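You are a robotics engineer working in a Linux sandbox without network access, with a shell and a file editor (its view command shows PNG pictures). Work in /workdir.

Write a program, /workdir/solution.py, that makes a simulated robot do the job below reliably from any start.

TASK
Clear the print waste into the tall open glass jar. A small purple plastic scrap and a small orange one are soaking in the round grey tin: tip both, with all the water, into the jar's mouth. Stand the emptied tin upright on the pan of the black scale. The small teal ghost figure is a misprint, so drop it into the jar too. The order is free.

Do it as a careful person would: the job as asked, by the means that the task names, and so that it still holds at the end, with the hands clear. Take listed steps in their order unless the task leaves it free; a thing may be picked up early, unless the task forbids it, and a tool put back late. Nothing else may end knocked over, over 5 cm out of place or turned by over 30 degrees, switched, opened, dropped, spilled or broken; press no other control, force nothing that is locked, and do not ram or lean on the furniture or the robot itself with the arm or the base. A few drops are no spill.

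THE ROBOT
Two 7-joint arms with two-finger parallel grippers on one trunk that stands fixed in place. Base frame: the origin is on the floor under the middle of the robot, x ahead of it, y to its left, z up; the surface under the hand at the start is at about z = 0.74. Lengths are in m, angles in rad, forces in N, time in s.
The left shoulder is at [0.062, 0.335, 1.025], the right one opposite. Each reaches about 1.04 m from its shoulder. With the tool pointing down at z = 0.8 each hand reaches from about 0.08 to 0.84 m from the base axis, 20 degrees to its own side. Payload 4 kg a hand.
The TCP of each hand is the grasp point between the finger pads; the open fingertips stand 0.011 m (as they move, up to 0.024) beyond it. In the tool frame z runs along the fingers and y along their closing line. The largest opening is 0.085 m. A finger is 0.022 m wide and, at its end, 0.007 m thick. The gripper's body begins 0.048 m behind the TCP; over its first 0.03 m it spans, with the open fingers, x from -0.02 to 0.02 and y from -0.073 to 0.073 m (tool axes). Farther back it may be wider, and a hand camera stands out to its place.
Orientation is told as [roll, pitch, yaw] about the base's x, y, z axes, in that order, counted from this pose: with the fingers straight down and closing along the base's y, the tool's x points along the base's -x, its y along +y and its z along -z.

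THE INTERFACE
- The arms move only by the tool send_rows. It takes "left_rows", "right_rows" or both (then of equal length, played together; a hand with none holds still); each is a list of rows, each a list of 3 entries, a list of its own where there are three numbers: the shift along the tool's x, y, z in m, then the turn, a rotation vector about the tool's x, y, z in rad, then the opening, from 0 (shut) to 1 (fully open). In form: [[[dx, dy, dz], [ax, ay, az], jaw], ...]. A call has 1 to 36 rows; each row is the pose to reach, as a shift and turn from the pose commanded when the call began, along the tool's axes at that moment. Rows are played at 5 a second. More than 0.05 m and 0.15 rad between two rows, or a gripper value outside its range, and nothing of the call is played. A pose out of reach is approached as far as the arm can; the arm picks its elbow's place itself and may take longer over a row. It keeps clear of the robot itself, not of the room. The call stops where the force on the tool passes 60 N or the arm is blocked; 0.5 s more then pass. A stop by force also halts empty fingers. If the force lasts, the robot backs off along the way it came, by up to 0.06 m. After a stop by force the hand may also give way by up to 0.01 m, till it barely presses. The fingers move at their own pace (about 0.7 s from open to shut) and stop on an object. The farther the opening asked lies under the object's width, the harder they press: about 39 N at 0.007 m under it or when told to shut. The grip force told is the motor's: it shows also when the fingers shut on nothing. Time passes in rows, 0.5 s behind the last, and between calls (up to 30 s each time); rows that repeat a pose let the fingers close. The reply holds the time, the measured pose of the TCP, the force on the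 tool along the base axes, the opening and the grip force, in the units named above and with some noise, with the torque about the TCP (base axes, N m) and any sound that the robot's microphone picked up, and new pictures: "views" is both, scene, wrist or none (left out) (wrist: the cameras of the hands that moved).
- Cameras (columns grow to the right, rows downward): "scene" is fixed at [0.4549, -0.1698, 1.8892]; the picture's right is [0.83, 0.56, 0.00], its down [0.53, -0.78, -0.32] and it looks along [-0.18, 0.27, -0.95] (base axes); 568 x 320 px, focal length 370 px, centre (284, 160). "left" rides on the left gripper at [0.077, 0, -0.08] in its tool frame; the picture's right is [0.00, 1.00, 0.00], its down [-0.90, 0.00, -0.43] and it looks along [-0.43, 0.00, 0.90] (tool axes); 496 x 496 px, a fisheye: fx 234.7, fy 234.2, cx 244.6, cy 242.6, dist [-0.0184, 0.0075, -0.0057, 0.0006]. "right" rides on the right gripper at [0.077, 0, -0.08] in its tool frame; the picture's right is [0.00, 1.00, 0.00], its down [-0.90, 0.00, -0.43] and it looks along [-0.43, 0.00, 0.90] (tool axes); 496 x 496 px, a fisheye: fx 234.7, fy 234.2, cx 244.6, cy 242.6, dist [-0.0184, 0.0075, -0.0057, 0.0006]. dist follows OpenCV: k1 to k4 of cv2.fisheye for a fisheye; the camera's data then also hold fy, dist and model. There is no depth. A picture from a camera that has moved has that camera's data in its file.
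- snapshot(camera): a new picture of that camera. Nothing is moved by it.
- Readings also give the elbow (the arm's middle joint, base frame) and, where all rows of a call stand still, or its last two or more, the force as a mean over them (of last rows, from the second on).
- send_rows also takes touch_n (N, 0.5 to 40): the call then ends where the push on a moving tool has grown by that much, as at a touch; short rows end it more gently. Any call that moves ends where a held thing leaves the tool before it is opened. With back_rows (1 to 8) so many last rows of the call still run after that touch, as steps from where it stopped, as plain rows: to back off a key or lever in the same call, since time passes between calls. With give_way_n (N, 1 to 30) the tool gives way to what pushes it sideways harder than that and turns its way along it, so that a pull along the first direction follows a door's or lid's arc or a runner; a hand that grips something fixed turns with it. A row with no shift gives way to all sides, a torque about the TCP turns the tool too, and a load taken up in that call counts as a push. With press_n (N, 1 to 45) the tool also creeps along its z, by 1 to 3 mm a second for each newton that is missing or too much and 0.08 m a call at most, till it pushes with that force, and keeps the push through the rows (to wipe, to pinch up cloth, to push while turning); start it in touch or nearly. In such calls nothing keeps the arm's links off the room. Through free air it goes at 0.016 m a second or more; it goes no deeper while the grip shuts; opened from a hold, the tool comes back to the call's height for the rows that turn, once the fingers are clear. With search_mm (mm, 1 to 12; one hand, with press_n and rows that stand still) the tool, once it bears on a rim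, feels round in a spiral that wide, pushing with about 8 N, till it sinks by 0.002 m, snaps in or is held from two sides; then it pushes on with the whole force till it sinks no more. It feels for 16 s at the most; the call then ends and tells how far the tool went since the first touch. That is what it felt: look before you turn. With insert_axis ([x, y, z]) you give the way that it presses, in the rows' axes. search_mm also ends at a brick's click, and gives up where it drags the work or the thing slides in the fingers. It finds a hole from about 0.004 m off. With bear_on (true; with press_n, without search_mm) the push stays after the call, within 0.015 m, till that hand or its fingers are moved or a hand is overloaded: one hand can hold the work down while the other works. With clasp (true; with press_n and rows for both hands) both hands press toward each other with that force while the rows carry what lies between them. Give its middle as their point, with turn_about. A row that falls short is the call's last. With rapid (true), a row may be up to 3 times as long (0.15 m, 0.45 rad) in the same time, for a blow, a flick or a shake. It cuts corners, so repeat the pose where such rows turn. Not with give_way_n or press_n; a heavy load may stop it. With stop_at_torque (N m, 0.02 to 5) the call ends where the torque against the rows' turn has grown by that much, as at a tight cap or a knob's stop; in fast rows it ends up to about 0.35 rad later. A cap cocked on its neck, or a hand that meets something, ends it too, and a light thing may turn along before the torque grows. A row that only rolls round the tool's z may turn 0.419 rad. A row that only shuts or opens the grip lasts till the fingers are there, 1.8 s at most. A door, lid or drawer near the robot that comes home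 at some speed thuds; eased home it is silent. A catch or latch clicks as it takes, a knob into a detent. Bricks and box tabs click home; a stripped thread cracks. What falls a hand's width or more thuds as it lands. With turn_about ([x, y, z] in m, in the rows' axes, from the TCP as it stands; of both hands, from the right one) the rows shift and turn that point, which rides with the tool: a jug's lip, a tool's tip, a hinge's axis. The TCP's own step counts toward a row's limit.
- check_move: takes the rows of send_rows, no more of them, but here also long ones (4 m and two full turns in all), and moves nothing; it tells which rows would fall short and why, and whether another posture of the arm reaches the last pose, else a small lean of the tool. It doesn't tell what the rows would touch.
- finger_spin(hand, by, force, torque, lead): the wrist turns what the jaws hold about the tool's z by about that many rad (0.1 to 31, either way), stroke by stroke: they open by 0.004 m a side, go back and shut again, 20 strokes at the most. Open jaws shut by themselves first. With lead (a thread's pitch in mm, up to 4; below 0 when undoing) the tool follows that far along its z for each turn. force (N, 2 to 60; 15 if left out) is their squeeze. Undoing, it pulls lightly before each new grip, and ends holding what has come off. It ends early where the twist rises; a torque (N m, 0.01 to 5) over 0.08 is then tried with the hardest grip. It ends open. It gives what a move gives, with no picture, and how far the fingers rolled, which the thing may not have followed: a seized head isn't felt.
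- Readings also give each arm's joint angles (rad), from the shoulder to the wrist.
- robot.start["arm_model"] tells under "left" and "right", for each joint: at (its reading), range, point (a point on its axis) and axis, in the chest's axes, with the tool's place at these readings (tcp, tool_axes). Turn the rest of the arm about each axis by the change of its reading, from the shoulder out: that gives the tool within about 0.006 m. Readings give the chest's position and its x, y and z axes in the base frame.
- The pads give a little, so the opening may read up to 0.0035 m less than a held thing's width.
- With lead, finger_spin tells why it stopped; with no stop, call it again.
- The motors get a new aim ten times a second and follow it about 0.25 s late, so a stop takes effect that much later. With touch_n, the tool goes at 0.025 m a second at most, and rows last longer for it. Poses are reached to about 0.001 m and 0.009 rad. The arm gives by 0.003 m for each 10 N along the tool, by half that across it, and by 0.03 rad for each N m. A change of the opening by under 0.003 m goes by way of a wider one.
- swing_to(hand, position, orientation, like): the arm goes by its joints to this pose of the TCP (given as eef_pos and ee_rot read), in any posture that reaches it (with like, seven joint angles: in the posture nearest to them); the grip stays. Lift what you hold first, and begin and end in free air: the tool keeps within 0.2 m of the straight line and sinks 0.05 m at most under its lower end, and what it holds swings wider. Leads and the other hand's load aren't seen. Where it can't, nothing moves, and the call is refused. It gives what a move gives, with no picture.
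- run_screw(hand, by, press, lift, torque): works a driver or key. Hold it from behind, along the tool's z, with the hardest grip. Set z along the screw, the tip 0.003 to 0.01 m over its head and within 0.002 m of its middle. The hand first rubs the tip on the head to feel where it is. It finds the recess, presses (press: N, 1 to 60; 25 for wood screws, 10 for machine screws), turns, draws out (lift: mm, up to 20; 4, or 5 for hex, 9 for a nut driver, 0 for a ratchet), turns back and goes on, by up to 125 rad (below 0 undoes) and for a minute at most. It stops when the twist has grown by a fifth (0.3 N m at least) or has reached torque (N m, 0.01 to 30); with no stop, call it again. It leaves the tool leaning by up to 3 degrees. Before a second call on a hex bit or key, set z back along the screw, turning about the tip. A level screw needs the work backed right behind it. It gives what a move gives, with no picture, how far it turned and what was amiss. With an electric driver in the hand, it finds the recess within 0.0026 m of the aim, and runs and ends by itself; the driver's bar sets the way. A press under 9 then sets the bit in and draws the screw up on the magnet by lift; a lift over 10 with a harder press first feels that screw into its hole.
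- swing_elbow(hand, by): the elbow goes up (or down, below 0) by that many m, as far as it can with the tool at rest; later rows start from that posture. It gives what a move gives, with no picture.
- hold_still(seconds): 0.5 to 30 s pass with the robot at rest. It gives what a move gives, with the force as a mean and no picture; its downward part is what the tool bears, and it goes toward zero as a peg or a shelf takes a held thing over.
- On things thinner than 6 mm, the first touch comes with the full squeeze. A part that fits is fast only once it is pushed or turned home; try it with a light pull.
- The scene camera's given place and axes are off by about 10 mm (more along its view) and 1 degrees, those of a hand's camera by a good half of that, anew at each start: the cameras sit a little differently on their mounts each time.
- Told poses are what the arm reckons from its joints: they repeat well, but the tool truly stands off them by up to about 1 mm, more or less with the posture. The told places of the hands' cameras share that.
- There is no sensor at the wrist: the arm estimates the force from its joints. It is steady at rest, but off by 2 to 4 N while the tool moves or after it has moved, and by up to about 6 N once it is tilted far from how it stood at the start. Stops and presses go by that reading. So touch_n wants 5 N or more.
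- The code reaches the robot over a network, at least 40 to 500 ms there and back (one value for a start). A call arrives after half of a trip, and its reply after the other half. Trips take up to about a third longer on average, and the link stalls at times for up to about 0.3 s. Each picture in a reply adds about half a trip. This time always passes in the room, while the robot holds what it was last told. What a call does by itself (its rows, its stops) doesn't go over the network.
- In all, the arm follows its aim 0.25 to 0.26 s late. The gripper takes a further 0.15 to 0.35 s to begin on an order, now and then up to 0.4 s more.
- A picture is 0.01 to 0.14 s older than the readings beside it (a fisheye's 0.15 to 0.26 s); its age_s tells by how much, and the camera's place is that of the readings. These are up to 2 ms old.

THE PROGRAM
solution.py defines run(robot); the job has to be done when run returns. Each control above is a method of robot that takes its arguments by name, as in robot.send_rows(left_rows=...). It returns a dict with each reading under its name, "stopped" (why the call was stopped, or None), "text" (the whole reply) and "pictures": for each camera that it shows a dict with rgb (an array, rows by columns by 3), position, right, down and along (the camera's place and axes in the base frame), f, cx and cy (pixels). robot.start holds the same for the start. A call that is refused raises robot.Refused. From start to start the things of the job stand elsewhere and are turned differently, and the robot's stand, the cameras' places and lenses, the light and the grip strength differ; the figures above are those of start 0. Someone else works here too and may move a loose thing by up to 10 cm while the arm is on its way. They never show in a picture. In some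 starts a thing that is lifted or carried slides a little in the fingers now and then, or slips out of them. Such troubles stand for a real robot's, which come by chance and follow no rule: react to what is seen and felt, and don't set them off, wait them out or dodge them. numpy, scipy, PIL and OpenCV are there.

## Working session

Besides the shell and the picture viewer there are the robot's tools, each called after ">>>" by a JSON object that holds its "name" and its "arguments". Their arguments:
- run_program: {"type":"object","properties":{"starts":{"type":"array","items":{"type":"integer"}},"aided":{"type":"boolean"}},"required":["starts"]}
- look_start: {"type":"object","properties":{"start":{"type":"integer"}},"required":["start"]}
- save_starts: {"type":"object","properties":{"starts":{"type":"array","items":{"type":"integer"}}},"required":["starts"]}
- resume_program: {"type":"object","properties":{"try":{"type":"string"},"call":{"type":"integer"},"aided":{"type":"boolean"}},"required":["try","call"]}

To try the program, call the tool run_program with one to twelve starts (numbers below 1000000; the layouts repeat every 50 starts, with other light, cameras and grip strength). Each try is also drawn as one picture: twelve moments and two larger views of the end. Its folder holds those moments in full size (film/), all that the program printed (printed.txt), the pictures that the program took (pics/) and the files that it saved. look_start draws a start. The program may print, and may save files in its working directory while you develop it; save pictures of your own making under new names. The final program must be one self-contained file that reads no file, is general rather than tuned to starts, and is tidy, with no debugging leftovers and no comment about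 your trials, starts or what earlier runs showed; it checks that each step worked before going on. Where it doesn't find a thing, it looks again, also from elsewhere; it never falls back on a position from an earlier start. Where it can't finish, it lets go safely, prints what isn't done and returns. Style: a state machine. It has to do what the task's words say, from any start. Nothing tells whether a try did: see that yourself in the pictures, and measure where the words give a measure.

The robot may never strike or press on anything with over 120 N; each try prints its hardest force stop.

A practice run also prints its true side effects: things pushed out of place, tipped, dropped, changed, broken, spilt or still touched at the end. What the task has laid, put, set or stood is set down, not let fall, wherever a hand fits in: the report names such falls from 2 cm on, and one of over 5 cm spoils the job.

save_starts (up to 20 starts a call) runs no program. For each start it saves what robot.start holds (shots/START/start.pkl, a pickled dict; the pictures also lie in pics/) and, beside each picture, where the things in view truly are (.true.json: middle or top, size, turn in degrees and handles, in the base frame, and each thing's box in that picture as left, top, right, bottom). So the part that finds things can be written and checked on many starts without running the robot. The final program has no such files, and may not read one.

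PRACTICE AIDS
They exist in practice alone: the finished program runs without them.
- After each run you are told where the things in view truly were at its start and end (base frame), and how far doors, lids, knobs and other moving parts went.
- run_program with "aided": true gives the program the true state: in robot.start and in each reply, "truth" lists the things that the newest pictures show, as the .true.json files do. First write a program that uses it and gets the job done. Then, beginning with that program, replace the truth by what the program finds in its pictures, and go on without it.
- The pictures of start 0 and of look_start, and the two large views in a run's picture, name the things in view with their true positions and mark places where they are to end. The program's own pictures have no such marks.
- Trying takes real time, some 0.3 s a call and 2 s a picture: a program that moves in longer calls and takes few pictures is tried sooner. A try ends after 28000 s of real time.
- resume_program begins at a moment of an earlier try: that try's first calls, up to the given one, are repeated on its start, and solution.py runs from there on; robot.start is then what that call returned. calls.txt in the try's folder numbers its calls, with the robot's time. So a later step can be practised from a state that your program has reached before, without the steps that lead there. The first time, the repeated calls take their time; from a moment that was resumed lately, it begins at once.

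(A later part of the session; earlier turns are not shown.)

>>> {"name": "run_program", "arguments": {"starts": [0,1,2,3,5,6,7,8,9,11,13,15], "aided": true}}

```text
start 0: the program crashed; ended at 29 s after 18 calls; force stops 0; side effects: small ghost broken; bit~0/6 is still touched; picture: runs/006_start0/film.png
truly, at the start (base frame, m): broken-off print support middle [0.38, -0.05, 0.759], turned -90.0 degrees; glass storage jar middle [0.298, 0.183, 0.822], turned 90.0 degrees; scrap tin middle [0.38, -0.05, 0.765], turned -90.0 degrees; postal scale pan top [0.668, 0.2, 0.758], turned -90.0 degrees; small ghost figurine middle [0.306, -0.243, 0.769], turned 85.0 degrees; rose charm middle [0.535, -0.095, 0.741], turned -50.0 degrees; bat charm middle [0.541, -0.047, 0.741], turned -80.0 degrees; printed pumpkin middle [0.555, 0.03, 0.767], turned -90.0 degrees
truly, at the end (base frame, m): broken-off print support middle [0.38, -0.05, 0.759], turned -90.0 degrees; glass storage jar middle [0.298, 0.183, 0.822], turned 90.0 degrees; scrap tin middle [0.38, -0.05, 0.765], turned -90.0 degrees; postal scale pan top [0.668, 0.2, 0.758], turned -90.0 degrees; small ghost figurine middle [7.251, -15.9, -59.971], turned 84.0 degrees; bat charm middle [0.541, -0.047, 0.741], turned -80.0 degrees; rose charm middle [0.535, -0.095, 0.741], turned -50.0 degrees; printed pumpkin middle [0.555, 0.03, 0.767], turned -90.0 degrees; moon charm middle [0.547, -0.147, 0.741], turned -110.0 degrees; spider charm middle [0.539, -0.194, 0.741], turned -102.0 degrees; marker pen middle [0.593, -0.094, 0.749], turned 4.0 degrees; postal scale tare button middle [0.564, 0.145, 0.759], slid to -0.0 (shut 0.0, open 0.002); small ghost figurine middle [0.599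, 0.087, 0.769], turned -78.0 degrees; tuck of the large white mailer box middle [0.528, 0.701, 0.806], turned to 86.0 degrees (shut 0.0, open 90.0); marker pen cap middle [0.597, -0.148, 0.749], turned 4.0 degrees; right dust flap of the large white mailer box middle [0.587, 0.523, 0.844], turned to 125.0 degrees (shut 0.0, open 200.0)
truly, parts that move: tuck of the large white mailer box turns from 0 (shut) to 90 (open) degrees: 86 at the start, 86 to 86 on the way, 86 at the end; right dust flap of the large white mailer box turns from 0 (shut) to 200 (open) degrees: 125 at the start, 125 to 125 on the way, 125 at the end; lid of the large white mailer box turns from 0 (shut) to 205 (open) degrees: 192.4 at the start, 192.4 to 192.4 on the way, 192.4 at the end; power key of the label printer slides from 0 (shut) to 2 (open) mm: -0 at the start, -0 to -0 on the way, -0 at the end; print key of the label printer slides from 0 (shut) to 2 (open) mm: -0 at the start, -0 to -0 on the way, -0 at the end; postal scale tare button slides from 0 (shut) to 2 (open) mm: -0 at the start, -0 to -0 on the way, -0 at the end; power key of the postal scale slides from 0 (shut) to 2 (open) mm: -0 at the start, -0 to -0 on the way, -0 at the end; right dust flap of the brown mailer box turns from 0 (shut) to 200 (open) degrees: 96 at the start, 96 to 96 on the way, 96 at the end
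Traceback (most recent call last):
  File "solution.py", line 63, in run
    try: job(robot)
         ~~~^^^^^^^
  File "solution.py", line 93, in job
    A.go('gover',np.r_[jar[:2],0.965],h,0);A.look('gover')
    ~~~~^^^^^^^^^^^^^^^^^^^^^^^^^^^^^^^^^^
  File "solution.py", line 58, in go
    return s.play(tag,[a+(b-a)*t for t in np.arange(1,n+1)/n]+[b],jaw,**kw)
           ~~~~~~^^^^^^^^^^^^^^^^^^^^^^^^^^^^^^^^^^^^^^^^^^^^^^^^^^^^^^^^^^
  File "solution.py", line 40, in play
    r=s.r=s.robot.send_rows(right_rows=rows,**kw);s.upd(r)
          ~~~~~~~~~~~~~~~~~^^^^^^^^^^^^^^^^^^^^^^
Refused: row 1 steps farther than a row can; nothing moved

start 1: the program crashed; ended at 31 s after 18 calls; force stops 0; side effects: small ghost is still touched; picture: runs/006_start1/film.png
truly, at the start (base frame, m): broken-off print support middle [0.38, -0.1, 0.759], turned -90.0 degrees; glass storage jar middle [0.449, 0.134, 0.822], turned 129.0 degrees; scrap tin middle [0.38, -0.1, 0.765], turned -90.0 degrees; postal scale pan top [0.668, 0.15, 0.758], turned -90.0 degrees; small ghost figurine middle [0.291, -0.294, 0.769], turned -13.0 degrees; lid middle [0.39, 0.27, 0.753], turned -90.0 degrees; power key of the postal scale middle [0.564, 0.205, 0.759], slid to -0.0 (shut 0.0, open 0.002); postal scale tare button middle [0.564, 0.095, 0.759], slid to -0.0 (shut 0.0, open 0.002); small coffin box lid middle [0.585, 0.311, 0.772], turned -90.0 degrees; right dust flap of the brown mailer box middle [0.678, 0.304, 0.81], turned to 96.0 degrees (shut 0.0, open 200.0)
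truly, at the end (base frame, m): broken-off print support middle [0.38, -0.1, 0.759], turned -90.0 degrees; glass storage jar middle [0.449, 0.134, 0.822], turned 129.0 degrees; scrap tin middle [0.38, -0.1, 0.765], turned -90.0 degrees; postal scale pan top [0.668, 0.15, 0.758], turned -90.0 degrees; small ghost figurine middle [0.39, -0.007, 0.979], turned 13.0 degrees; printed pumpkin middle [0.555, -0.02, 0.767], turned -90.0 degrees; bat charm middle [0.541, -0.098, 0.741], turned -80.0 degrees; postal scale tare button middle [0.564, 0.095, 0.759], slid to -0.0 (shut 0.0, open 0.002); small ghost figurine middle [0.599, 0.037, 0.769], turned -78.0 degrees; rose charm middle [0.535, -0.145, 0.741], turned -50.0 degrees; marker pen middle [0.593, -0.144, 0.749], turned 4.0 degrees; moon charm middle [0.547, -0.197, 0.741], turned -110.0 degrees; power key of the postal scale middle [0.564, 0.205, 0.759], slid to -0.0 (shut 0.0, open 0.002); lid middle [0.39, 0.27, 0.753], turned -90.0 degrees; marker pen cap middle [0.597, -0.198, 0.749], turned 4.0 degrees; spider charm middle [0.539, -0.245, 0.741], turned -102.0 degrees
truly, parts that move: power key of the postal scale slides from 0 (shut) to 2 (open) mm: -0 at the start, -0 to -0 on the way, -0 at the end; postal scale tare button slides from 0 (shut) to 2 (open) mm: -0 at the start, -0 to -0 on the way, -0 at the end; right dust flap of the brown mailer box turns from 0 (shut) to 200 (open) degrees: 96 at the start, 96 to 96 on the way, 96 at the end; tuck of the large white mailer box turns from 0 (shut) to 90 (open) degrees: 86 at the start, 86 to 86 on the way, 86 at the end; lid of the large white mailer box turns from 0 (shut) to 205 (open) degrees: 192.4 at the start, 192.4 to 192.4 on the way, 192.4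 at the end; right dust flap of the large white mailer box turns from 0 (shut) to 200 (open) degrees: 125 at the start, 125 to 125 on the way, 125 at the end; power key of the label printer slides from 0 (shut) to 2 (open) mm: -0 at the start, -0 to -0 on the way, -0 at the end; tuck of the brown mailer box turns from 0 (shut) to 90 (open) degrees: 78 at the start, 78 to 78 on the way, 78 at the end
Traceback (most recent call last):
  File "solution.py", line 63, in run
    try: job(robot)
         ~~~^^^^^^^
  File "solution.py", line 93, in job
    A.go('gover',np.r_[jar[:2],0.965],h,0);A.look('gover')
    ~~~~^^^^^^^^^^^^^^^^^^^^^^^^^^^^^^^^^^
  File "solution.py", line 58, in go
    return s.play(tag,[a+(b-a)*t for t in np.arange(1,n+1)/n]+[b],jaw,**kw)
           ~~~~~~^^^^^^^^^^^^^^^^^^^^^^^^^^^^^^^^^^^^^^^^^^^^^^^^^^^^^^^^^^
  File "solution.py", line 40, in play
    r=s.r=s.robot.send_rows(right_rows=rows,**kw);s.upd(r)
          ~~~~~~~~~~~~~~~~~^^^^^^^^^^^^^^^^^^^^^^
Refused: row 1 steps farther than a row can; nothing moved

start 2: the program crashed; ended at 58 s after 40 calls; force stops 0; side effects: scrap tin is still touched; picture: runs/006_start2/film.png
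truly, at the start (base frame, m): broken-off print support middle [0.43, -0.1, 0.759], turned -90.0 degrees; glass storage jar middle [0.512, 0.139, 0.822], turned -12.0 degrees; scrap tin middle [0.43, -0.1, 0.765], turned -90.0 degrees; postal scale pan top [0.718, 0.15, 0.758], turned -90.0 degrees; small ghost figurine middle [0.466, -0.309, 0.769], turned 70.0 degrees
truly, at the end (base frame, m): broken-off print support middle [0.483, 0.164, 0.95], turned -177.0 degrees; glass storage jar middle [0.512, 0.139, 0.822], turned -12.0 degrees; broken-off print support middle [0.492, 0.182, 0.95], turned -157.0 degrees; scrap tin middle [0.484, 0.174, 0.963], turned 142.0 degrees; postal scale pan top [0.718, 0.15, 0.758], turned -90.0 degrees; small ghost figurine middle [0.497, 0.122, 0.774], turned 136.0 degrees; lid middle [0.44, 0.27, 0.753], turned -90.0 degrees; power key of the postal scale middle [0.614, 0.205, 0.759], slid to -0.0 (shut 0.0, open 0.002); postal scale tare button middle [0.614, 0.095, 0.759], slid to -0.0 (shut 0.0, open 0.002); small coffin box lid middle [0.635, 0.311, 0.772], turned -90.0 degrees; small coffin box middle [0.635, 0.311, 0.755], turned -90.0 degrees; small ghost figurine middle [0.649, 0.037, 0.769], turned -78.0 degrees; postal scale middle [0.7, 0.15, 0.749], turned -90.0 degrees; printed pumpkin middle [0.605, -0.02, 0.767], turned -90.0 degrees; right dust flap of the brown mailer box middle [0.728, 0.304, 0.81], turned to 96.0 degrees (shut 0.0, open 200.0); right dust flap of the large white mailer box middle [0.637, 0.473, 0.844], turned to 125.0 degrees (shut 0.0, open 200.0)
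truly, parts that move: tuck of the large white mailer box turns from 0 (shut) to 90 (open) degrees: 86 at the start, 86 to 86 on the way, 86 at the end; lid of the large white mailer box turns from 0 (shut) to 205 (open) degrees: 192.4 at the start, 192.4 to 192.4 on the way, 192.4 at the end; postal scale tare button slides from 0 (shut) to 2 (open) mm: -0 at the start, -0 to -0 on the way, -0 at the end; power key of the postal scale slides from 0 (shut) to 2 (open) mm: -0 at the start, -0 to -0 on the way, -0 at the end; right dust flap of the brown mailer box turns from 0 (shut) to 200 (open) degrees: 96 at the start, 96 to 96 on the way, 96 at the end; key of the turntable slides from 0 (shut) to 2 (open) mm: -0 at the start, -0 to -0 on the way, -0 at the end; right dust flap of the large white mailer box turns from 0 (shut) to 200 (open) degrees: 125 at the start, 125 to 125 on the way, 125 at the end
Traceback (most recent call last):
  File "solution.py", line 63, in run
    try: job(robot)
         ~~~^^^^^^^
  File "solution.py", line 128, in job
    if A.play('pour%d'%b,[pour(hp,t) for t in np.radians(np.linspace(a,b,14)[1:])])['stopped']: A.look('tlost');return
       ~~~~~~^^^^^^^^^^^^^^^^^^^^^^^^^^^^^^^^^^^^^^^^^^^^^^^^^^^^^^^^^^^^^^^^^^^^^^
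  File "solution.py", line 40, in play
    r=s.r=s.robot.send_rows(right_rows=rows,**kw);s.upd(r)
          ~~~~~~~~~~~~~~~~~^^^^^^^^^^^^^^^^^^^^^^
Refused: row 1 steps farther than a row can; nothing moved

start 3: the program crashed; ended at 61 s after 38 calls; force stops 0; side effects: scrap tin is still touched; picture: runs/006_start3/film.png
truly, at the start (base frame, m): broken-off print support middle [0.43, -0.05, 0.759], turned -90.0 degrees; glass storage jar middle [0.504, 0.185, 0.822], turned -139.0 degrees; scrap tin middle [0.43, -0.05, 0.765], turned -90.0 degrees; postal scale pan top [0.718, 0.2, 0.758], turned -90.0 degrees; small ghost figurine middle [0.442, -0.388, 0.769], turned -72.0 degrees
truly, at the end (base frame, m): broken-off print support middle [0.477, 0.195, 0.948], turned -172.0 degrees; glass storage jar middle [0.504, 0.185, 0.822], turned -139.0 degrees; broken-off print support middle [0.483, 0.213, 0.948], turned -155.0 degrees; scrap tin middle [0.471, 0.203, 0.961], turned 151.0 degrees; postal scale pan top [0.718, 0.2, 0.758], turned -90.0 degrees; small ghost figurine middle [0.52, 0.196, 0.774], turned -22.0 degrees; lid middle [0.44, 0.32, 0.753], turned -90.0 degrees; power key of the postal scale middle [0.614, 0.255, 0.759], slid to -0.0 (shut 0.0, open 0.002); postal scale tare button middle [0.614, 0.145, 0.759], slid to -0.0 (shut 0.0, open 0.002); small ghost figurine middle [0.649, 0.087, 0.769], turned -78.0 degrees; small coffin box lid middle [0.635, 0.361, 0.772], turned -90.0 degrees; printed pumpkin middle [0.605, 0.03, 0.767], turned -90.0 degrees; small coffin box middle [0.635, 0.361, 0.755], turned -90.0 degrees; postal scale middle [0.7, 0.2, 0.749], turned -90.0 degrees; right dust flap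 of the brown mailer box middle [0.728, 0.354, 0.81], turned to 96.0 degrees (shut 0.0, open 200.0); bat charm middle [0.591, -0.048, 0.741], turned -80.0 degrees
truly, parts that move: tuck of the large white mailer box turns from 0 (shut) to 90 (open) degrees: 86 at the start, 86 to 86 on the way, 86 at the end; lid of the large white mailer box turns from 0 (shut) to 205 (open) degrees: 192.4 at the start, 192.4 to 192.4 on the way, 192.4 at the end; right dust flap of the large white mailer box turns from 0 (shut) to 200 (open) degrees: 125 at the start, 125 to 125 on the way, 125 at the end; power key of the label printer slides from 0 (shut) to 2 (open) mm: -0 at the start, -0 to -0 on the way, -0 at the end; print key of the label printer slides from 0 (shut) to 2 (open) mm: -0 at the start, -0 to -0 on the way, -0 at the end; postal scale tare button slides from 0 (shut) to 2 (open) mm: -0 at the start, -0 to -0 on the way, -0 at the end; power key of the postal scale slides from 0 (shut) to 2 (open) mm: -0 at the start, -0 to -0 on the way, -0 at the end; right dust flap of the brown mailer box turns from 0 (shut) to 200 (open) degrees: 96 at the start, 96 to 96 on the way, 96 at the end
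Traceback (most recent call last):
  File "solution.py", line 63, in run
    try: job(robot)
         ~~~^^^^^^^
  File "solution.py", line 128, in job
    if A.play('pour%d'%b,[pour(hp,t) for t in np.radians(np.linspace(a,b,14)[1:])])['stopped']: A.look('tlost');return
       ~~~~~~^^^^^^^^^^^^^^^^^^^^^^^^^^^^^^^^^^^^^^^^^^^^^^^^^^^^^^^^^^^^^^^^^^^^^^
  File "solution.py", line 40, in play
    r=s.r=s.robot.send_rows(right_rows=rows,**kw);s.upd(r)
          ~~~~~~~~~~~~~~~~~^^^^^^^^^^^^^^^^^^^^^^
Refused: row 1 steps farther than a row can; nothing moved

start 5: the program ran to its end; ended at 109 s after 67 calls; force stops 0; side effects: none; picture: runs/006_start5/film.png
truly, at the start (base frame, m): broken-off print support middle [0.38, -0.05, 0.759], turned -90.0 degrees; glass storage jar middle [0.427, 0.13, 0.822], turned 134.0 degrees; scrap tin middle [0.38, -0.05, 0.765], turned -90.0 degrees; postal scale pan top [0.668, 0.2, 0.758], turned -90.0 degrees; small ghost figurine middle [0.476, -0.325, 0.769], turned 41.0 degrees; lid middle [0.39, 0.32, 0.753], turned -90.0 degrees; power key of the postal scale middle [0.564, 0.255, 0.759], slid to -0.0 (shut 0.0, open 0.002); spider charm middle [0.539, -0.195, 0.741], turned -102.0 degrees; moon charm middle [0.547, -0.147, 0.741], turned -110.0 degrees; rose charm middle [0.535, -0.095, 0.741], turned -50.0 degrees; marker pen cap middle [0.597, -0.148, 0.749], turned 4.0 degrees; small coffin box lid middle [0.585, 0.361, 0.772], turned -90.0 degrees; rubber stamp middle [0.64, -0.24, 0.779], turned -90.0 degrees; order card middle [0.56, -0.29, 0.74], turned -90.0 degrees
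truly, at the end (base frame, m): broken-off print support middle [0.397, 0.138, 0.75], turned -118.0 degrees; glass storage jar middle [0.427, 0.13, 0.822], turned 134.0 degrees; scrap tin middle [0.669, 0.2, 0.783], turned -123.0 degrees; postal scale pan top [0.668, 0.2, 0.758], turned -90.0 degrees; small ghost figurine middle [0.421, 0.114, 0.774], turned -28.0 degrees; printed pumpkin middle [0.555, 0.03, 0.767], turned -90.0 degrees; postal scale tare button middle [0.564, 0.145, 0.759], slid to -0.0 (shut 0.0, open 0.002); small ghost figurine middle [0.599, 0.087, 0.769], turned -78.0 degrees; bat charm middle [0.541, -0.048, 0.741], turned -80.0 degrees; power key of the postal scale middle [0.564, 0.255, 0.759], slid to -0.0 (shut 0.0, open 0.002); lid middle [0.39, 0.32, 0.753], turned -90.0 degrees; rose charm middle [0.535, -0.095, 0.741], turned -50.0 degrees; marker pen middle [0.593, -0.094, 0.749], turned 4.0 degrees; postal scale middle [0.65, 0.2, 0.749], turned -90.0 degrees; moon charm middle [0.547, -0.147, 0.741], turned -110.0 degrees; small coffin box lid middle [0.585, 0.361, 0.772], turned -90.0 degrees
truly, parts that move: power key of the postal scale slides from 0 (shut) to 2 (open) mm: -0 at the start, -0 to -0 on the way, -0 at the end; tuck of the large white mailer box turns from 0 (shut) to 90 (open) degrees: 86 at the start, 86 to 86 on the way, 86 at the end; right dust flap of the large white mailer box turns from 0 (shut) to 200 (open) degrees: 125 at the start, 125 to 125 on the way, 125 at the end; lid of the large white mailer box turns from 0 (shut) to 205 (open) degrees: 192.4 at the start, 192.4 to 192.4 on the way, 192.4 at the end; power key of the label printer slides from 0 (shut) to 2 (open) mm: -0 at the start, -0 to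 -0 on the way, -0 at the end; print key of the label printer slides from 0 (shut) to 2 (open) mm: -0 at the start, -0 to -0 on the way, -0 at the end; postal scale tare button slides from 0 (shut) to 2 (open) mm: -0 at the start, -0 to -0 on the way, -0 at the end; right dust flap of the brown mailer box turns from 0 (shut) to 200 (open) degrees: 96 at the start, 96 to 96 on the way, 96 at the end

start 6: the program ran to its end; ended at 107 s after 62 calls; force stops 0; side effects: none; picture: runs/006_start6/film.png
truly, at the start (base frame, m): broken-off print support middle [0.38, 0.0, 0.759], turned -90.0 degrees; glass storage jar middle [0.366, 0.135, 0.822], turned -146.0 degrees; scrap tin middle [0.38, 0.0, 0.765], turned -90.0 degrees; postal scale pan top [0.668, 0.25, 0.758], turned -90.0 degrees; small ghost figurine middle [0.296, -0.102, 0.769], turned 6.0 degrees
truly, at the end (base frame, m): broken-off print support middle [0.368, 0.099, 0.75], turned -174.0 degrees; glass storage jar middle [0.366, 0.135, 0.822], turned -146.0 degrees; broken-off print support middle [0.337, 0.145, 0.75], turned 51.0 degrees; scrap tin middle [0.668, 0.249, 0.783], turned -142.0 degrees; postal scale pan top [0.668, 0.25, 0.758], turned -90.0 degrees; small ghost figurine middle [0.362, 0.137, 0.761], turned -146.0 degrees; printed pumpkin middle [0.555, 0.08, 0.767], turned -90.0 degrees; bat charm middle [0.541, 0.002, 0.741], turned -80.0 degrees; postal scale tare button middle [0.564, 0.195, 0.759], slid to -0.0 (shut 0.0, open 0.002); rose charm middle [0.535, -0.045, 0.741], turned -50.0 degrees; small ghost figurine middle [0.599, 0.137, 0.769], turned -78.0 degrees; lid middle [0.39, 0.37, 0.753], turned -90.0 degrees; marker pen middle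 [0.593, -0.044, 0.749], turned 4.0 degrees; moon charm middle [0.547, -0.097, 0.741], turned -110.0 degrees; power key of the postal scale middle [0.564, 0.305, 0.759], slid to -0.0 (shut 0.0, open 0.002); spider charm middle [0.539, -0.145, 0.741], turned -102.0 degrees
truly, parts that move: right dust flap of the large white mailer box turns from 0 (shut) to 200 (open) degrees: 125 at the start, 125 to 125 on the way, 125 at the end; tuck of the large white mailer box turns from 0 (shut) to 90 (open) degrees: 86 at the start, 86 to 86 on the way, 86 at the end; lid of the large white mailer box turns from 0 (shut) to 205 (open) degrees: 192.4 at the start, 192.4 to 192.4 on the way, 192.4 at the end; print key of the label printer slides from 0 (shut) to 2 (open) mm: -0 at the start, -0 to -0 on the way, -0 at the end; postal scale tare button slides from 0 (shut) to 2 (open) mm: -0 at the start, -0 to -0 on the way, -0 at the end; power key of the postal scale slides from 0 (shut) to 2 (open) mm: -0 at the start, -0 to -0 on the way, -0 at the end; power key of the label printer slides from 0 (shut) to 2 (open) mm: -0 at the start, -0 to -0 on the way, -0 at the end; right dust flap of the brown mailer box turns from 0 (shut) to 200 (open) degrees: 96 at the start, 96 to 96 on the way, 96 at the end

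start 7: the program crashed; ended at 13 s after 6 calls; force stops 0; side effects: none; picture: runs/006_start7/film.png
truly, at the start (base frame, m): broken-off print support middle [0.48, -0.1, 0.759], turned -90.0 degrees; glass storage jar middle [0.403, 0.041, 0.822], turned -60.0 degrees; scrap tin middle [0.48, -0.1, 0.765], turned -90.0 degrees; postal scale pan top [0.768, 0.15, 0.758], turned -90.0 degrees; small ghost figurine middle [0.422, -0.357, 0.769], turned -137.0 degrees
truly, at the end (base frame, m): broken-off print support middle [0.48, -0.1, 0.759], turned -90.0 degrees; glass storage jar middle [0.403, 0.041, 0.822], turned -60.0 degrees; scrap tin middle [0.48, -0.1, 0.765], turned -90.0 degrees; postal scale pan top [0.768, 0.15, 0.758], turned -90.0 degrees; small ghost figurine middle [0.422, -0.357, 0.769], turned -137.0 degrees; postal scale tare button middle [0.664, 0.095, 0.759], slid to -0.0 (shut 0.0, open 0.002); printed pumpkin middle [0.655, -0.02, 0.767], turned -90.0 degrees; lid middle [0.49, 0.27, 0.753], turned -90.0 degrees; small ghost figurine middle [0.699, 0.037, 0.769], turned -78.0 degrees; power key of the postal scale middle [0.664, 0.205, 0.759], slid to -0.0 (shut 0.0, open 0.002); bat charm middle [0.641, -0.098, 0.741], turned -80.0 degrees; rose charm middle [0.635, -0.145, 0.741], turned -50.0 degrees; postal scale middle [0.75, 0.15, 0.749], turned -90.0 degrees; heart box lid middle [0.421, 0.781, 0.786], turned -90.0 degrees; marker pen middle [0.693, -0.144, 0.749], turned 4.0 degrees; small coffin box lid middle [0.685, 0.311, 0.772], turned -90.0 degrees
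truly, parts that move: postal scale tare button slides from 0 (shut) to 2 (open) mm: -0 at the start, -0 to -0 on the way, -0 at the end; power key of the postal scale slides from 0 (shut) to 2 (open) mm: -0 at the start, -0 to -0 on the way, -0 at the end
Traceback (most recent call last):
  File "solution.py", line 63, in run
    try: job(robot)
         ~~~^^^^^^^
  File "solution.py", line 71, in job
    A.cam('s3',[0.48,-0.2,1.1],-0.6,0.1)
    ~~~~~^^^^^^^^^^^^^^^^^^^^^^^^^^^^^^^
  File "solution.py", line 60, in cam
    s.go(tag,np.array(c)-aim(h,l)@CAM,h,l);s.look(tag)
    ~~~~^^^^^^^^^^^^^^^^^^^^^^^^^^^^^^^^^^
  File "solution.py", line 58, in go
    return s.play(tag,[a+(b-a)*t for t in np.arange(1,n+1)/n]+[b],jaw,**kw)
           ~~~~~~^^^^^^^^^^^^^^^^^^^^^^^^^^^^^^^^^^^^^^^^^^^^^^^^^^^^^^^^^^
  File "solution.py", line 40, in play
    r=s.r=s.robot.send_rows(right_rows=rows,**kw);s.upd(r)
          ~~~~~~~~~~~~~~~~~^^^^^^^^^^^^^^^^^^^^^^
Refused: row 1 steps farther than a row can; nothing moved

start 8: the program crashed; ended at 45 s after 26 calls; force stops 0; side effects: small ghost broken; desk lamp was pushed out of place; desk lamp is still touched; picture: runs/006_start8/film.png
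truly, at the start (base frame, m): broken-off print support middle [0.48, 0.0, 0.759], turned -90.0 degrees; glass storage jar middle [0.435, 0.154, 0.822], turned -119.0 degrees; scrap tin middle [0.48, 0.0, 0.765], turned -90.0 degrees; postal scale pan top [0.768, 0.25, 0.758], turned -90.0 degrees; small ghost figurine middle [0.558, -0.312, 0.769], turned -163.0 degrees
truly, at the end (base frame, m): broken-off print support middle [0.48, 0.0, 0.759], turned -90.0 degrees; glass storage jar middle [0.435, 0.154, 0.822], turned -119.0 degrees; scrap tin middle [0.48, 0.0, 0.765], turned -90.0 degrees; postal scale pan top [0.768, 0.25, 0.758], turned -90.0 degrees; small ghost figurine middle [7.347, -15.851, -59.971], turned -163.0 degrees; desk lamp middle [0.887, -0.644, 0.991], turned -78.0 degrees; turntable plate middle [0.75, -0.45, 0.771], turned to -0.0 degrees (shut 0.0, open 360.0); display turntable middle [0.732, -0.45, 0.753], turned -90.0 degrees; key of the turntable middle [0.655, -0.45, 0.757], slid to -0.0 (shut 0.0, open 0.002); desk lamp switch middle [0.938, -0.641, 0.773], slid to -0.0 (shut 0.0, open 0.002); printed pumpkin middle [0.875, -0.415, 0.767], turned -90.0 degrees; candle charm middle [0.694, -0.341, 0.741], turned -120.0 degrees; desk lamp cord middle [0.958, -0.414, 0.767]; ghost charm middle [0.641, -0.335, 0.741], turned -72.0 degrees; ink pad middle [0.769, -0.308, 0.747], turned -90.0 degrees; ink pad lid middle [0.841, -0.308, 0.742], turned to 180.0 degrees (shut 0.0, open 180.0)
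truly, parts that move: postal scale tare button slides from 0 (shut) to 2 (open) mm: -0 at the start, -0 to -0 on the way, -0 at the end; power key of the postal scale slides from 0 (shut) to 2 (open) mm: -0 at the start, -0 to -0 on the way, -0 at the end; key of the turntable slides from 0 (shut) to 2 (open) mm: -0 at the start, -0 to -0 on the way, -0 at the end; turntable plate turns from 0 (shut) to 360 (open) degrees: -0 at the start, -0 to -0 on the way, -0 at the end; ink pad lid turns from 0 (shut) to 180 (open) degrees: 180 at the start, 180 to 180 on the way, 180 at the end; desk lamp switch slides from 0 (shut) to 2 (open) mm: -0 at the start, -0 to -0 on the way, -0 at the end
Traceback (most recent call last):
  File "solution.py", line 63, in run
    try: job(robot)
         ~~~^^^^^^^
  File "solution.py", line 79, in job
    A.cam('gtop',[g[0],g[1],1.05],h,0)
    ~~~~~^^^^^^^^^^^^^^^^^^^^^^^^^^^^^
  File "solution.py", line 60, in cam
    s.go(tag,np.array(c)-aim(h,l)@CAM,h,l);s.look(tag)
    ~~~~^^^^^^^^^^^^^^^^^^^^^^^^^^^^^^^^^^
  File "solution.py", line 58, in go
    return s.play(tag,[a+(b-a)*t for t in np.arange(1,n+1)/n]+[b],jaw,**kw)
           ~~~~~~^^^^^^^^^^^^^^^^^^^^^^^^^^^^^^^^^^^^^^^^^^^^^^^^^^^^^^^^^^
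  File "solution.py", line 40, in play
    r=s.r=s.robot.send_rows(right_rows=rows,**kw);s.upd(r)
          ~~~~~~~~~~~~~~~~~^^^^^^^^^^^^^^^^^^^^^^
Refused: 1.5066097639683793 is not a number from -1.5 to 1.5

start 9: the program ran to its end; ended at 118 s after 62 calls; force stops 0; side effects: none; picture: runs/006_start9/film.png
truly, at the start (base frame, m): broken-off print support middle [0.43, 0.0, 0.759], turned -90.0 degrees; glass storage jar middle [0.403, 0.122, 0.822], turned 105.0 degrees; scrap tin middle [0.43, 0.0, 0.765], turned -90.0 degrees; postal scale pan top [0.718, 0.25, 0.758], turned -90.0 degrees; small ghost figurine middle [0.527, -0.066, 0.769], turned -48.0 degrees
truly, at the end (base frame, m): broken-off print support middle [0.422, 0.133, 0.75], turned 25.0 degrees; glass storage jar middle [0.403, 0.122, 0.822], turned 105.0 degrees; scrap tin middle [0.723, 0.255, 0.783], turned -141.0 degrees; postal scale pan top [0.718, 0.25, 0.758], turned -90.0 degrees; small ghost figurine middle [0.392, 0.116, 0.774], turned -12.0 degrees; printed pumpkin middle [0.605, 0.08, 0.767], turned -90.0 degrees; bat charm middle [0.591, 0.002, 0.741], turned -80.0 degrees; postal scale tare button middle [0.614, 0.195, 0.759], slid to -0.0 (shut 0.0, open 0.002); rose charm middle [0.585, -0.045, 0.741], turned -50.0 degrees; small ghost figurine middle [0.649, 0.137, 0.769], turned -78.0 degrees; lid middle [0.44, 0.37, 0.753], turned -90.0 degrees; marker pen middle [0.643, -0.044, 0.749], turned 4.0 degrees; moon charm middle [0.597, -0.097, 0.741], turned -110.0 degrees; power key of the postal scale middle [0.614, 0.305, 0.759], slid to -0.0 (shut 0.0, open 0.002); spider charm middle [0.589, -0.145, 0.741], turned -102.0 degrees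; marker pen cap middle [0.647, -0.098, 0.749], turned 4.0 degrees
truly, parts that move: right dust flap of the large white mailer box turns from 0 (shut) to 200 (open) degrees: 125 at the start, 125 to 125 on the way, 125 at the end; tuck of the large white mailer box turns from 0 (shut) to 90 (open) degrees: 86 at the start, 86 to 86 on the way, 86 at the end; print key of the label printer slides from 0 (shut) to 2 (open) mm: -0 at the start, -0 to -0 on the way, -0 at the end; postal scale tare button slides from 0 (shut) to 2 (open) mm: -0 at the start, -0 to -0 on the way, -0 at the end; power key of the postal scale slides from 0 (shut) to 2 (open) mm: -0 at the start, -0 to -0 on the way, -0 at the end; power key of the label printer slides from 0 (shut) to 2 (open) mm: -0 at the start, -0 to -0 on the way, -0 at the end; right dust flap of the brown mailer box turns from 0 (shut) to 200 (open) degrees: 96 at the start, 96 to 96 on the way, 96 at the end; tuck of the brown mailer box turns from 0 (shut) to 90 (open) degrees: 78 at the start, 78 to 78 on the way, 78 at the end

start 11: the program ran to its end; ended at 113 s after 62 calls; force stops 0; side effects: none; picture: runs/006_start11/film.png
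truly, at the start (base frame, m): broken-off print support middle [0.38, -0.1, 0.759], turned -90.0 degrees; glass storage jar middle [0.415, 0.007, 0.822], turned -179.0 degrees; scrap tin middle [0.38, -0.1, 0.765], turned -90.0 degrees; postal scale pan top [0.668, 0.15, 0.758], turned -90.0 degrees; small ghost figurine middle [0.297, -0.017, 0.769], turned -113.0 degrees; rose charm middle [0.535, -0.145, 0.741], turned -50.0 degrees; moon charm middle [0.547, -0.197, 0.741], turned -110.0 degrees; spider charm middle [0.539, -0.245, 0.741], turned -102.0 degrees; bat charm middle [0.541, -0.098, 0.741], turned -80.0 degrees; marker pen cap middle [0.597, -0.198, 0.749], turned 4.0 degrees; marker pen middle [0.593, -0.144, 0.749], turned 4.0 degrees; printed pumpkin middle [0.555, -0.02, 0.767], turned -90.0 degrees
truly, at the end (base frame, m): broken-off print support middle [0.392, 0.019, 0.75], turned -72.0 degrees; glass storage jar middle [0.415, 0.007, 0.822], turned -179.0 degrees; scrap tin middle [0.668, 0.15, 0.783], turned -126.0 degrees; postal scale pan top [0.668, 0.15, 0.758], turned -90.0 degrees; small ghost figurine middle [0.421, -0.002, 0.761], turned -50.0 degrees; printed pumpkin middle [0.555, -0.02, 0.767], turned -90.0 degrees; bat charm middle [0.541, -0.098, 0.741], turned -80.0 degrees; rose charm middle [0.535, -0.145, 0.741], turned -50.0 degrees; postal scale tare button middle [0.564, 0.095, 0.759], slid to -0.0 (shut 0.0, open 0.002); small ghost figurine middle [0.599, 0.037, 0.769], turned -78.0 degrees; marker pen middle [0.593, -0.144, 0.749], turned 4.0 degrees; moon charm middle [0.547, -0.197, 0.741], turned -110.0 degrees; spider charm middle [0.539, -0.245, 0.741], turned -102.0 degrees; marker pen cap middle [0.597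, -0.198, 0.749], turned 4.0 degrees; power key of the postal scale middle [0.564, 0.205, 0.759], slid to -0.0 (shut 0.0, open 0.002); lid middle [0.39, 0.27, 0.753], turned -90.0 degrees
truly, parts that move: tuck of the large white mailer box turns from 0 (shut) to 90 (open) degrees: 86 at the start, 86 to 86 on the way, 86 at the end; lid of the large white mailer box turns from 0 (shut) to 205 (open) degrees: 192.4 at the start, 192.4 to 192.4 on the way, 192.4 at the end; right dust flap of the large white mailer box turns from 0 (shut) to 200 (open) degrees: 125 at the start, 125 to 125 on the way, 125 at the end; power key of the label printer slides from 0 (shut) to 2 (open) mm: -0 at the start, -0 to -0 on the way, -0 at the end; print key of the label printer slides from 0 (shut) to 2 (open) mm: -0 at the start, -0 to -0 on the way, -0 at the end; power key of the postal scale slides from 0 (shut) to 2 (open) mm: -0 at the start, -0 to -0 on the way, -0 at the end; postal scale tare button slides from 0 (shut) to 2 (open) mm: -0 at the start, -0 to -0 on the way, -0 at the end; right dust flap of the brown mailer box turns from 0 (shut) to 200 (open) degrees: 96 at the start, 96 to 96 on the way, 96 at the end

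start 13: the program crashed; ended at 65 s after 38 calls; force stops 0; side effects: scrap tin is still touched; picture: runs/006_start13/film.png
truly, at the start (base frame, m): broken-off print support middle [0.48, -0.05, 0.759], turned -90.0 degrees; glass storage jar middle [0.573, 0.181, 0.822], turned 178.0 degrees; scrap tin middle [0.48, -0.05, 0.765], turned -90.0 degrees; postal scale pan top [0.768, 0.2, 0.758], turned -90.0 degrees; small ghost figurine middle [0.591, -0.283, 0.769], turned 90.0 degrees; lid middle [0.49, 0.32, 0.753], turned -90.0 degrees
truly, at the end (base frame, m): broken-off print support middle [0.541, 0.168, 0.949], turned -175.0 degrees; glass storage jar middle [0.573, 0.181, 0.822], turned 178.0 degrees; broken-off print support middle [0.545, 0.189, 0.949], turned -143.0 degrees; scrap tin middle [0.536, 0.18, 0.962], turned 157.0 degrees; postal scale pan top [0.768, 0.2, 0.758], turned -90.0 degrees; small ghost figurine middle [0.566, 0.2, 0.774], turned 45.0 degrees; postal scale tare button middle [0.664, 0.145, 0.759], slid to -0.0 (shut 0.0, open 0.002); power key of the postal scale middle [0.664, 0.255, 0.759], slid to -0.0 (shut 0.0, open 0.002); lid middle [0.49, 0.32, 0.753], turned -90.0 degrees; small ghost figurine middle [0.699, 0.087, 0.769], turned -78.0 degrees; printed pumpkin middle [0.655, 0.03, 0.767], turned -90.0 degrees; small coffin box lid middle [0.685, 0.361, 0.772], turned -90.0 degrees; postal scale middle [0.75, 0.2, 0.749], turned -90.0 degrees; small coffin box middle [0.685, 0.361, 0.755], turned -90.0 degrees; bat charm middle [0.641, -0.047, 0.741], turned -80.0 degrees; right dust flap of the brown mailer box middle [0.778, 0.354, 0.81], turned to 96.0 degrees (shut 0.0, open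 200.0)
truly, parts that move: postal scale tare button slides from 0 (shut) to 2 (open) mm: -0 at the start, -0 to -0 on the way, -0 at the end; right dust flap of the brown mailer box turns from 0 (shut) to 200 (open) degrees: 96 at the start, 96 to 96 on the way, 96 at the end; power key of the postal scale slides from 0 (shut) to 2 (open) mm: -0 at the start, -0 to -0 on the way, -0 at the end; key of the turntable slides from 0 (shut) to 2 (open) mm: -0 at the start, -0 to -0 on the way, -0 at the end
Traceback (most recent call last):
  File "solution.py", line 63, in run
    try: job(robot)
         ~~~^^^^^^^
  File "solution.py", line 128, in job
    if A.play('pour%d'%b,[pour(hp,t) for t in np.radians(np.linspace(a,b,14)[1:])])['stopped']: A.look('tlost');return
       ~~~~~~^^^^^^^^^^^^^^^^^^^^^^^^^^^^^^^^^^^^^^^^^^^^^^^^^^^^^^^^^^^^^^^^^^^^^^
  File "solution.py", line 40, in play
    r=s.r=s.robot.send_rows(right_rows=rows,**kw);s.upd(r)
          ~~~~~~~~~~~~~~~~~^^^^^^^^^^^^^^^^^^^^^^
Refused: row 1 steps farther than a row can; nothing moved

start 15: the program crashed; ended at 61 s after 40 calls; force stops 0; side effects: scrap tin is still touched; picture: runs/006_start15/film.png
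truly, at the start (base frame, m): broken-off print support middle [0.48, -0.05, 0.759], turned -90.0 degrees; glass storage jar middle [0.484, 0.15, 0.822], turned 33.0 degrees; scrap tin middle [0.48, -0.05, 0.765], turned -90.0 degrees; postal scale pan top [0.768, 0.2, 0.758], turned -90.0 degrees; small ghost figurine middle [0.401, -0.063, 0.769], turned 27.0 degrees
truly, at the end (base frame, m): broken-off print support middle [0.452, 0.18, 0.95], turned 137.0 degrees; glass storage jar middle [0.484, 0.15, 0.822], turned 33.0 degrees; broken-off print support middle [0.467, 0.196, 0.95], turned -146.0 degrees; scrap tin middle [0.46, 0.19, 0.963], turned 126.0 degrees; postal scale pan top [0.768, 0.2, 0.758], turned -90.0 degrees; small ghost figurine middle [0.485, 0.166, 0.774], turned 71.0 degrees; lid middle [0.49, 0.32, 0.753], turned -90.0 degrees; postal scale tare button middle [0.664, 0.145, 0.759], slid to -0.0 (shut 0.0, open 0.002); power key of the postal scale middle [0.664, 0.255, 0.759], slid to -0.0 (shut 0.0, open 0.002); printed pumpkin middle [0.655, 0.03, 0.767], turned -90.0 degrees; small ghost figurine middle [0.699, 0.087, 0.769], turned -78.0 degrees; small coffin box lid middle [0.685, 0.361, 0.772], turned -90.0 degrees; small coffin box middle [0.685, 0.361, 0.755], turned -90.0 degrees; postal scale middle [0.75, 0.2, 0.749], turned -90.0 degrees; bat charm middle [0.641, -0.047, 0.741], turned -80.0 degrees; right dust flap of the brown mailer box middle [0.778, 0.354, 0.81], turned to 96.0 degrees (shut 0.0, open 200.0)
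truly, parts that move: postal scale tare button slides from 0 (shut) to 2 (open) mm: -0 at the start, -0 to -0 on the way, -0 at the end; power key of the postal scale slides from 0 (shut) to 2 (open) mm: -0 at the start, -0 to -0 on the way, -0 at the end; right dust flap of the brown mailer box turns from 0 (shut) to 200 (open) degrees: 96 at the start, 96 to 96 on the way, 96 at the end
Traceback (most recent call last):
  File "solution.py", line 63, in run
    try: job(robot)
         ~~~^^^^^^^
  File "solution.py", line 128, in job
    if A.play('pour%d'%b,[pour(hp,t) for t in np.radians(np.linspace(a,b,14)[1:])])['stopped']: A.look('tlost');return
       ~~~~~~^^^^^^^^^^^^^^^^^^^^^^^^^^^^^^^^^^^^^^^^^^^^^^^^^^^^^^^^^^^^^^^^^^^^^^
  File "solution.py", line 40, in play
    r=s.r=s.robot.send_rows(right_rows=rows,**kw);s.upd(r)
          ~~~~~~~~~~~~~~~~~^^^^^^^^^^^^^^^^^^^^^^
Refused: row 1 steps farther than a row can; nothing moved
```

```bash
cd /workdir; for i in 0 8; do echo == $i; sed -n 5,14p runs/006_start$i/log.txt | cut -c1-260; done; for i in 1 2 7 13; do echo == $i; tail -n 2 runs/006_start$i/log.txt| cut -c1-200; done; for i in 5 6 9 11 15 2 3 13; do echo == $i; grep -E "^(gshut|glift|gin|gopen|tshut|tlift|tover|pour70|pour132|touch)" runs/006_start$i/log.txt | sed -E 's/\[[-0-9., ]{30,}\]//' | cut -c1-130 | tr '\n' '|' | tr -s ' '; echo; done
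```

```text
== 0
gpre 19.4    0.0683 0.1 [2.8, -0.6, 2.2, 2.1, 0.6, 1.0, -0.6] 
gdown 21.7    0.0683 0.1 [2.9, -0.8, 2.4, 2.2, 0.8, 0.7, -0.8]  ghost@hand [ 1  0 -2] t0
gshut 23.3  crash  0.0122 38.2 [2.9, -0.8, 2.4, 2.2, 0.8, 0.7, -0.8]  ghost ((7.251, -15.9, -59.971), 1)
glift 26.2    0.0122 38.7 [2.5, -0.4, 1.9, 2.0, 0.3, 1.3, -0.3] 
gjar 28.6   SHORT 0.157 0.37 0.0122 39.1 [3.1, -0.6, 1.6, 1.8, 0.6, 1.3, -0.8] 
== 8
gpre 18.6    0.0683 0.0 [0.6, 0.8, 0.9, 1.6, -0.7, 1.1, 0.6] 
gdown 21.2    0.0683 0.1 [0.5, 0.9, 0.8, 1.7, -0.8, 0.9, 0.7]  ghost@hand [0 0 0] t0
gshut 23.2 stopped in row 2 (right hand): the held thing left the tool; the commanded pose is now the measured one crash  0.0211 42.0 [0.5, 0.9, 0.8, 1.7, -0.8, 0.9, 0.7]  ghost ((7.347, -15.851, -59.971), 0)
glift 26.2    0.0211 42.2 [0.6, 0.6, 1.0, 1.4, -0.6, 1.3, 0.5] 
gjar 29.7    0.0211 42.3 [1.4, 0.6, 0.8, 1.4, -0.5, 1.1, 0.4] 
gover 31.3    0.0211 41.3 [1.2, 0.9, 0.8, 0.9, -0.5, 1.5, 0.3] 
gin 33.5    0.0211 41.8 [1.2, 0.9, 0.7, 1.0, -0.6, 1.4, 0.3] 
gopen 34.6    0.0548 0.0 [1.2, 0.9, 0.7, 1.0, -0.6, 1.4, 0.3] 
gout 35.8    0.0548 0.1 [1.2, 0.9, 0.7, 0.9, -0.5, 1.5, 0.3] 
jtop 37.8    0.0848 0.1 [1.4, 0.5, 0.8, 1.6, -0.6, 0.8, 0.5] 
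== 1
glift 27.4    0.0365 23.8 [2.1, -0.5, 1.5, 2.1, 0.4, 1.4, -0.6]  ghost@hand [ 5  1 13] t10
gjar 30.3   SHORT 0.102 0.21 0.0365 23.7 [3.1, -0.8, 1.6, 1.7, 0.8, 1.4, -0.8]  ghost@hand [ 5  2 14] t11
== 2
tover 57.1   SHORT 0.015 0.13 0.0736 22.9 [1.0, 1.3, -0.6, 0.0, -2.1, -2.0, 1.3]  tin@hand [0 0 3] t24
pour45 58.0   SHORT 0.015 0.39 0.0736 22.7 [1.0, 1.2, -0.7, 0.1, -2.1, -2.0, 1.2]  tin@hand [0 0 2] t25
== 7
s1 8.3    0.0851 0.1 [2.4, -0.6, 2.0, 1.8, -0.1, 0.9, 1.4]  ghost ((0.422, -0.357, 0.769), 0) tin ((0.48, -0.1, 0.765), 0) jar ((0.403, 0.041, 0.822), 0) pan ((0.768, 0.15, 0.758), None)
s2 12.0   SHORT 0.091 0.40 0.0851 0.0 [3.1, -0.7, 1.7, 1.6, 1.0, 1.1, -0.7] 
== 13
tlift 57.6    0.0744 35.3 [0.3, 0.4, 0.2, 2.0, -1.2, 0.8, 2.1]  tin@hand [-2  0  3] t0
tover 64.3   SHORT 0.053 0.44 0.0744 35.8 [1.0, 1.2, 1.3, 0.0, -0.9, 1.9, -1.5]  tin@hand [-3  0  3] t20
== 5
gshut 29.1 0.0396 28.0 ghost@hand [ 0 -1 -1] t1|glift 32.1 0.0396 27.3 ghost@hand [ 0 -1 -1] t1|gin 39.3 0.0396 27.7 ghost@hand [ 0 0 -1] t1|gopen 40.4 thud 0.0557 0.1 ghost ((0.434, 0.12, 0.776), 2)|tshut 54.7 0.0743 28.0 tin@hand [-3 0 3] t0|tlift 58.6 0.0743 28.1 tin@hand [-3 0 2] t1|tover 67.5 0.0743 28.3 tin@hand [-2 0 3] t25|pour70 74.4 0.0743 27.9 ghost ((0.444, 0.113, 0.781), 4) tin@hand [-2 0 3] t70|pour132 81.3 thud 0.0743 27.4 ghost ((0.45, 0.125, 0.775), 1) tin@hand [-3 1 3] t132|touch 100.4 stopped in row 12 (right hand): the force on the tool changed by as much as was asked; the commanded pose now lies on |
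== 6
gshut 25.4 0.04 34.0 ghost@hand [-1 0 0] t0|glift 28.5 0.04 33.3 ghost@hand [0 1 0] t0|gin 34.3 0.04 33.4 ghost@hand [-1 1 -1] t0|gopen 35.4 thud 0.0556 0.0 ghost ((0.36, 0.13, 0.776), 4)|tshut 48.8 0.0736 33.2 tin@hand [-2 -1 2] t0|tlift 52.8 0.0736 33.2 tin@hand [-2 0 1] t1|tover 64.5 0.0736 33.4 tin@hand [-2 0 2] t25|pour70 71.6 0.0736 33.6 ghost ((0.359, 0.129, 0.778), 12) tin@hand [-2 0 2] t70|pour132 78.7 thud 0.0736 33.2 ghost ((0.362, 0.137, 0.761), 101) tin@hand [-2 0 1] t132|touch 97.7 stopped in row 12 (right hand): the force on the tool changed by as much as was asked; the commanded pose now lies on t|
== 9
gshut 27.0 0.0392 37.8 ghost@hand [ 1 1 -1] t1|glift 30.3 0.0392 38.6 ghost@hand [ 1 1 -1] t1|gin 37.4 0.0392 38.0 ghost@hand [ 1 0 -1] t3|gopen 38.6 thud 0.0555 0.2 ghost ((0.396, 0.139, 0.781), 17)|tshut 54.4 0.0744 37.6 tin@hand [-2 -1 3] t0|tlift 58.8 0.0732 35.1 tin@hand [1 0 4] t3|tover 69.3 0.0721 37.4 tin@hand [4 0 6] t30|pour70 77.3 0.0721 36.9 tin@hand [5 0 5] t74|pour132 85.3 thud 0.0721 37.1 ghost ((0.392, 0.116, 0.774), 0) tin@hand [5 0 5] t136|touch 106.0 stopped in row 11 (right hand): the force on the tool changed by as much as was asked; the commanded pose now lies on |
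== 11
gshut 29.2 0.0396 36.0 ghost@hand [0 0 0] t0|glift 32.3 0.0396 35.6 ghost@hand [0 0 0] t0|gin 41.2 0.0396 36.0 ghost@hand [ 0 1 -1] t0|gopen 42.9 thud 0.0552 0.0 ghost ((0.424, 0.003, 0.774), 0)|tshut 59.7 0.0744 35.8 tin@hand [-3 0 2] t0|tlift 63.7 0.0744 35.6 tin@hand [-2 -1 3] t0|tover 71.2 0.0744 35.6 tin@hand [-2 -1 3] t25|pour70 78.3 0.0744 35.3 tin@hand [-2 -1 2] t70|pour132 85.7 thud, thud 0.0744 35.1 ghost ((0.42, 0.0, 0.762), 99) tin@hand [-3 0 2] t132|touch 103.9 stopped in row 11 (right hand): the force on the tool changed by as much as was asked; the commanded pose now lies on |
== 15
gshut 24.7 0.04 37.8 ghost@hand [0 2 0] t0|glift 27.8 0.04 37.5 ghost@hand [1 2 0] t0|gin 33.8 0.04 37.6 ghost@hand [ 1 2 -1] t0|gopen 34.9 thud 0.0557 0.1 ghost ((0.485, 0.166, 0.775), 0)|tshut 48.2 0.0736 37.0 tin@hand [-2 0 2] t0|tlift 52.1 0.0736 37.2 tin@hand [-1 1 2] t1|tover 59.5 SHORT 0.009 0.10 0.0736 37.1 tin@hand [ 0 -1 3] t24|
== 2
gshut 22.3 0.0396 23.3 ghost@hand [ 0 0 -1] t0|glift 25.3 0.0396 23.6 ghost@hand [ 0 0 -1] t1|gin 32.1 0.0396 23.7 ghost@hand [-1 1 -2] t1|gopen 33.6 0.0556 0.0 ghost ((0.497, 0.122, 0.774), 0)|tshut 47.0 0.074 24.0 tin@hand [-2 1 2] t0|tlift 50.7 0.074 23.7 tin@hand [-1 0 2] t1|tover 57.1 SHORT 0.015 0.13 0.0736 22.9 tin@hand [0 0 3] t24|
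== 3
gshut 21.8 0.0403 22.7 ghost@hand [-1 1 -1] t1|glift 24.8 0.0403 22.3 ghost@hand [ 0 0 -1] t1|gin 32.3 0.0403 22.1 ghost@hand [0 0 0] t0|gopen 33.7 thud 0.0551 0.1 ghost ((0.52, 0.196, 0.774), 0)|tshut 46.0 0.0739 22.7 tin@hand [-2 -1 2] t0|tlift 49.6 0.0739 23.5 tin@hand [-2 0 2] t0|tover 60.4 SHORT 0.031 0.26 0.0739 22.5 tin@hand [-2 0 3] t22|
== 13
gshut 25.6 0.0396 35.6 ghost@hand [ 0 0 -1] t0|glift 28.8 0.0396 35.5 ghost@hand [ 0 1 -1] t1|gin 36.4 SHORT 0.065 0.05 0.0396 35.8 ghost@hand [-1 0 -1] t3|gopen 37.6 thud SHORT 0.002 0.05 0.0552 0.1 ghost ((0.556, 0.172, 0.78), 43)|tshut 53.2 0.0744 35.5 tin@hand [-3 0 3] t0|tlift 57.6 0.0744 35.3 tin@hand [-2 0 3] t0|tover 64.3 SHORT 0.053 0.44 0.0744 35.8 tin@hand [-3 0 3] t20|
```

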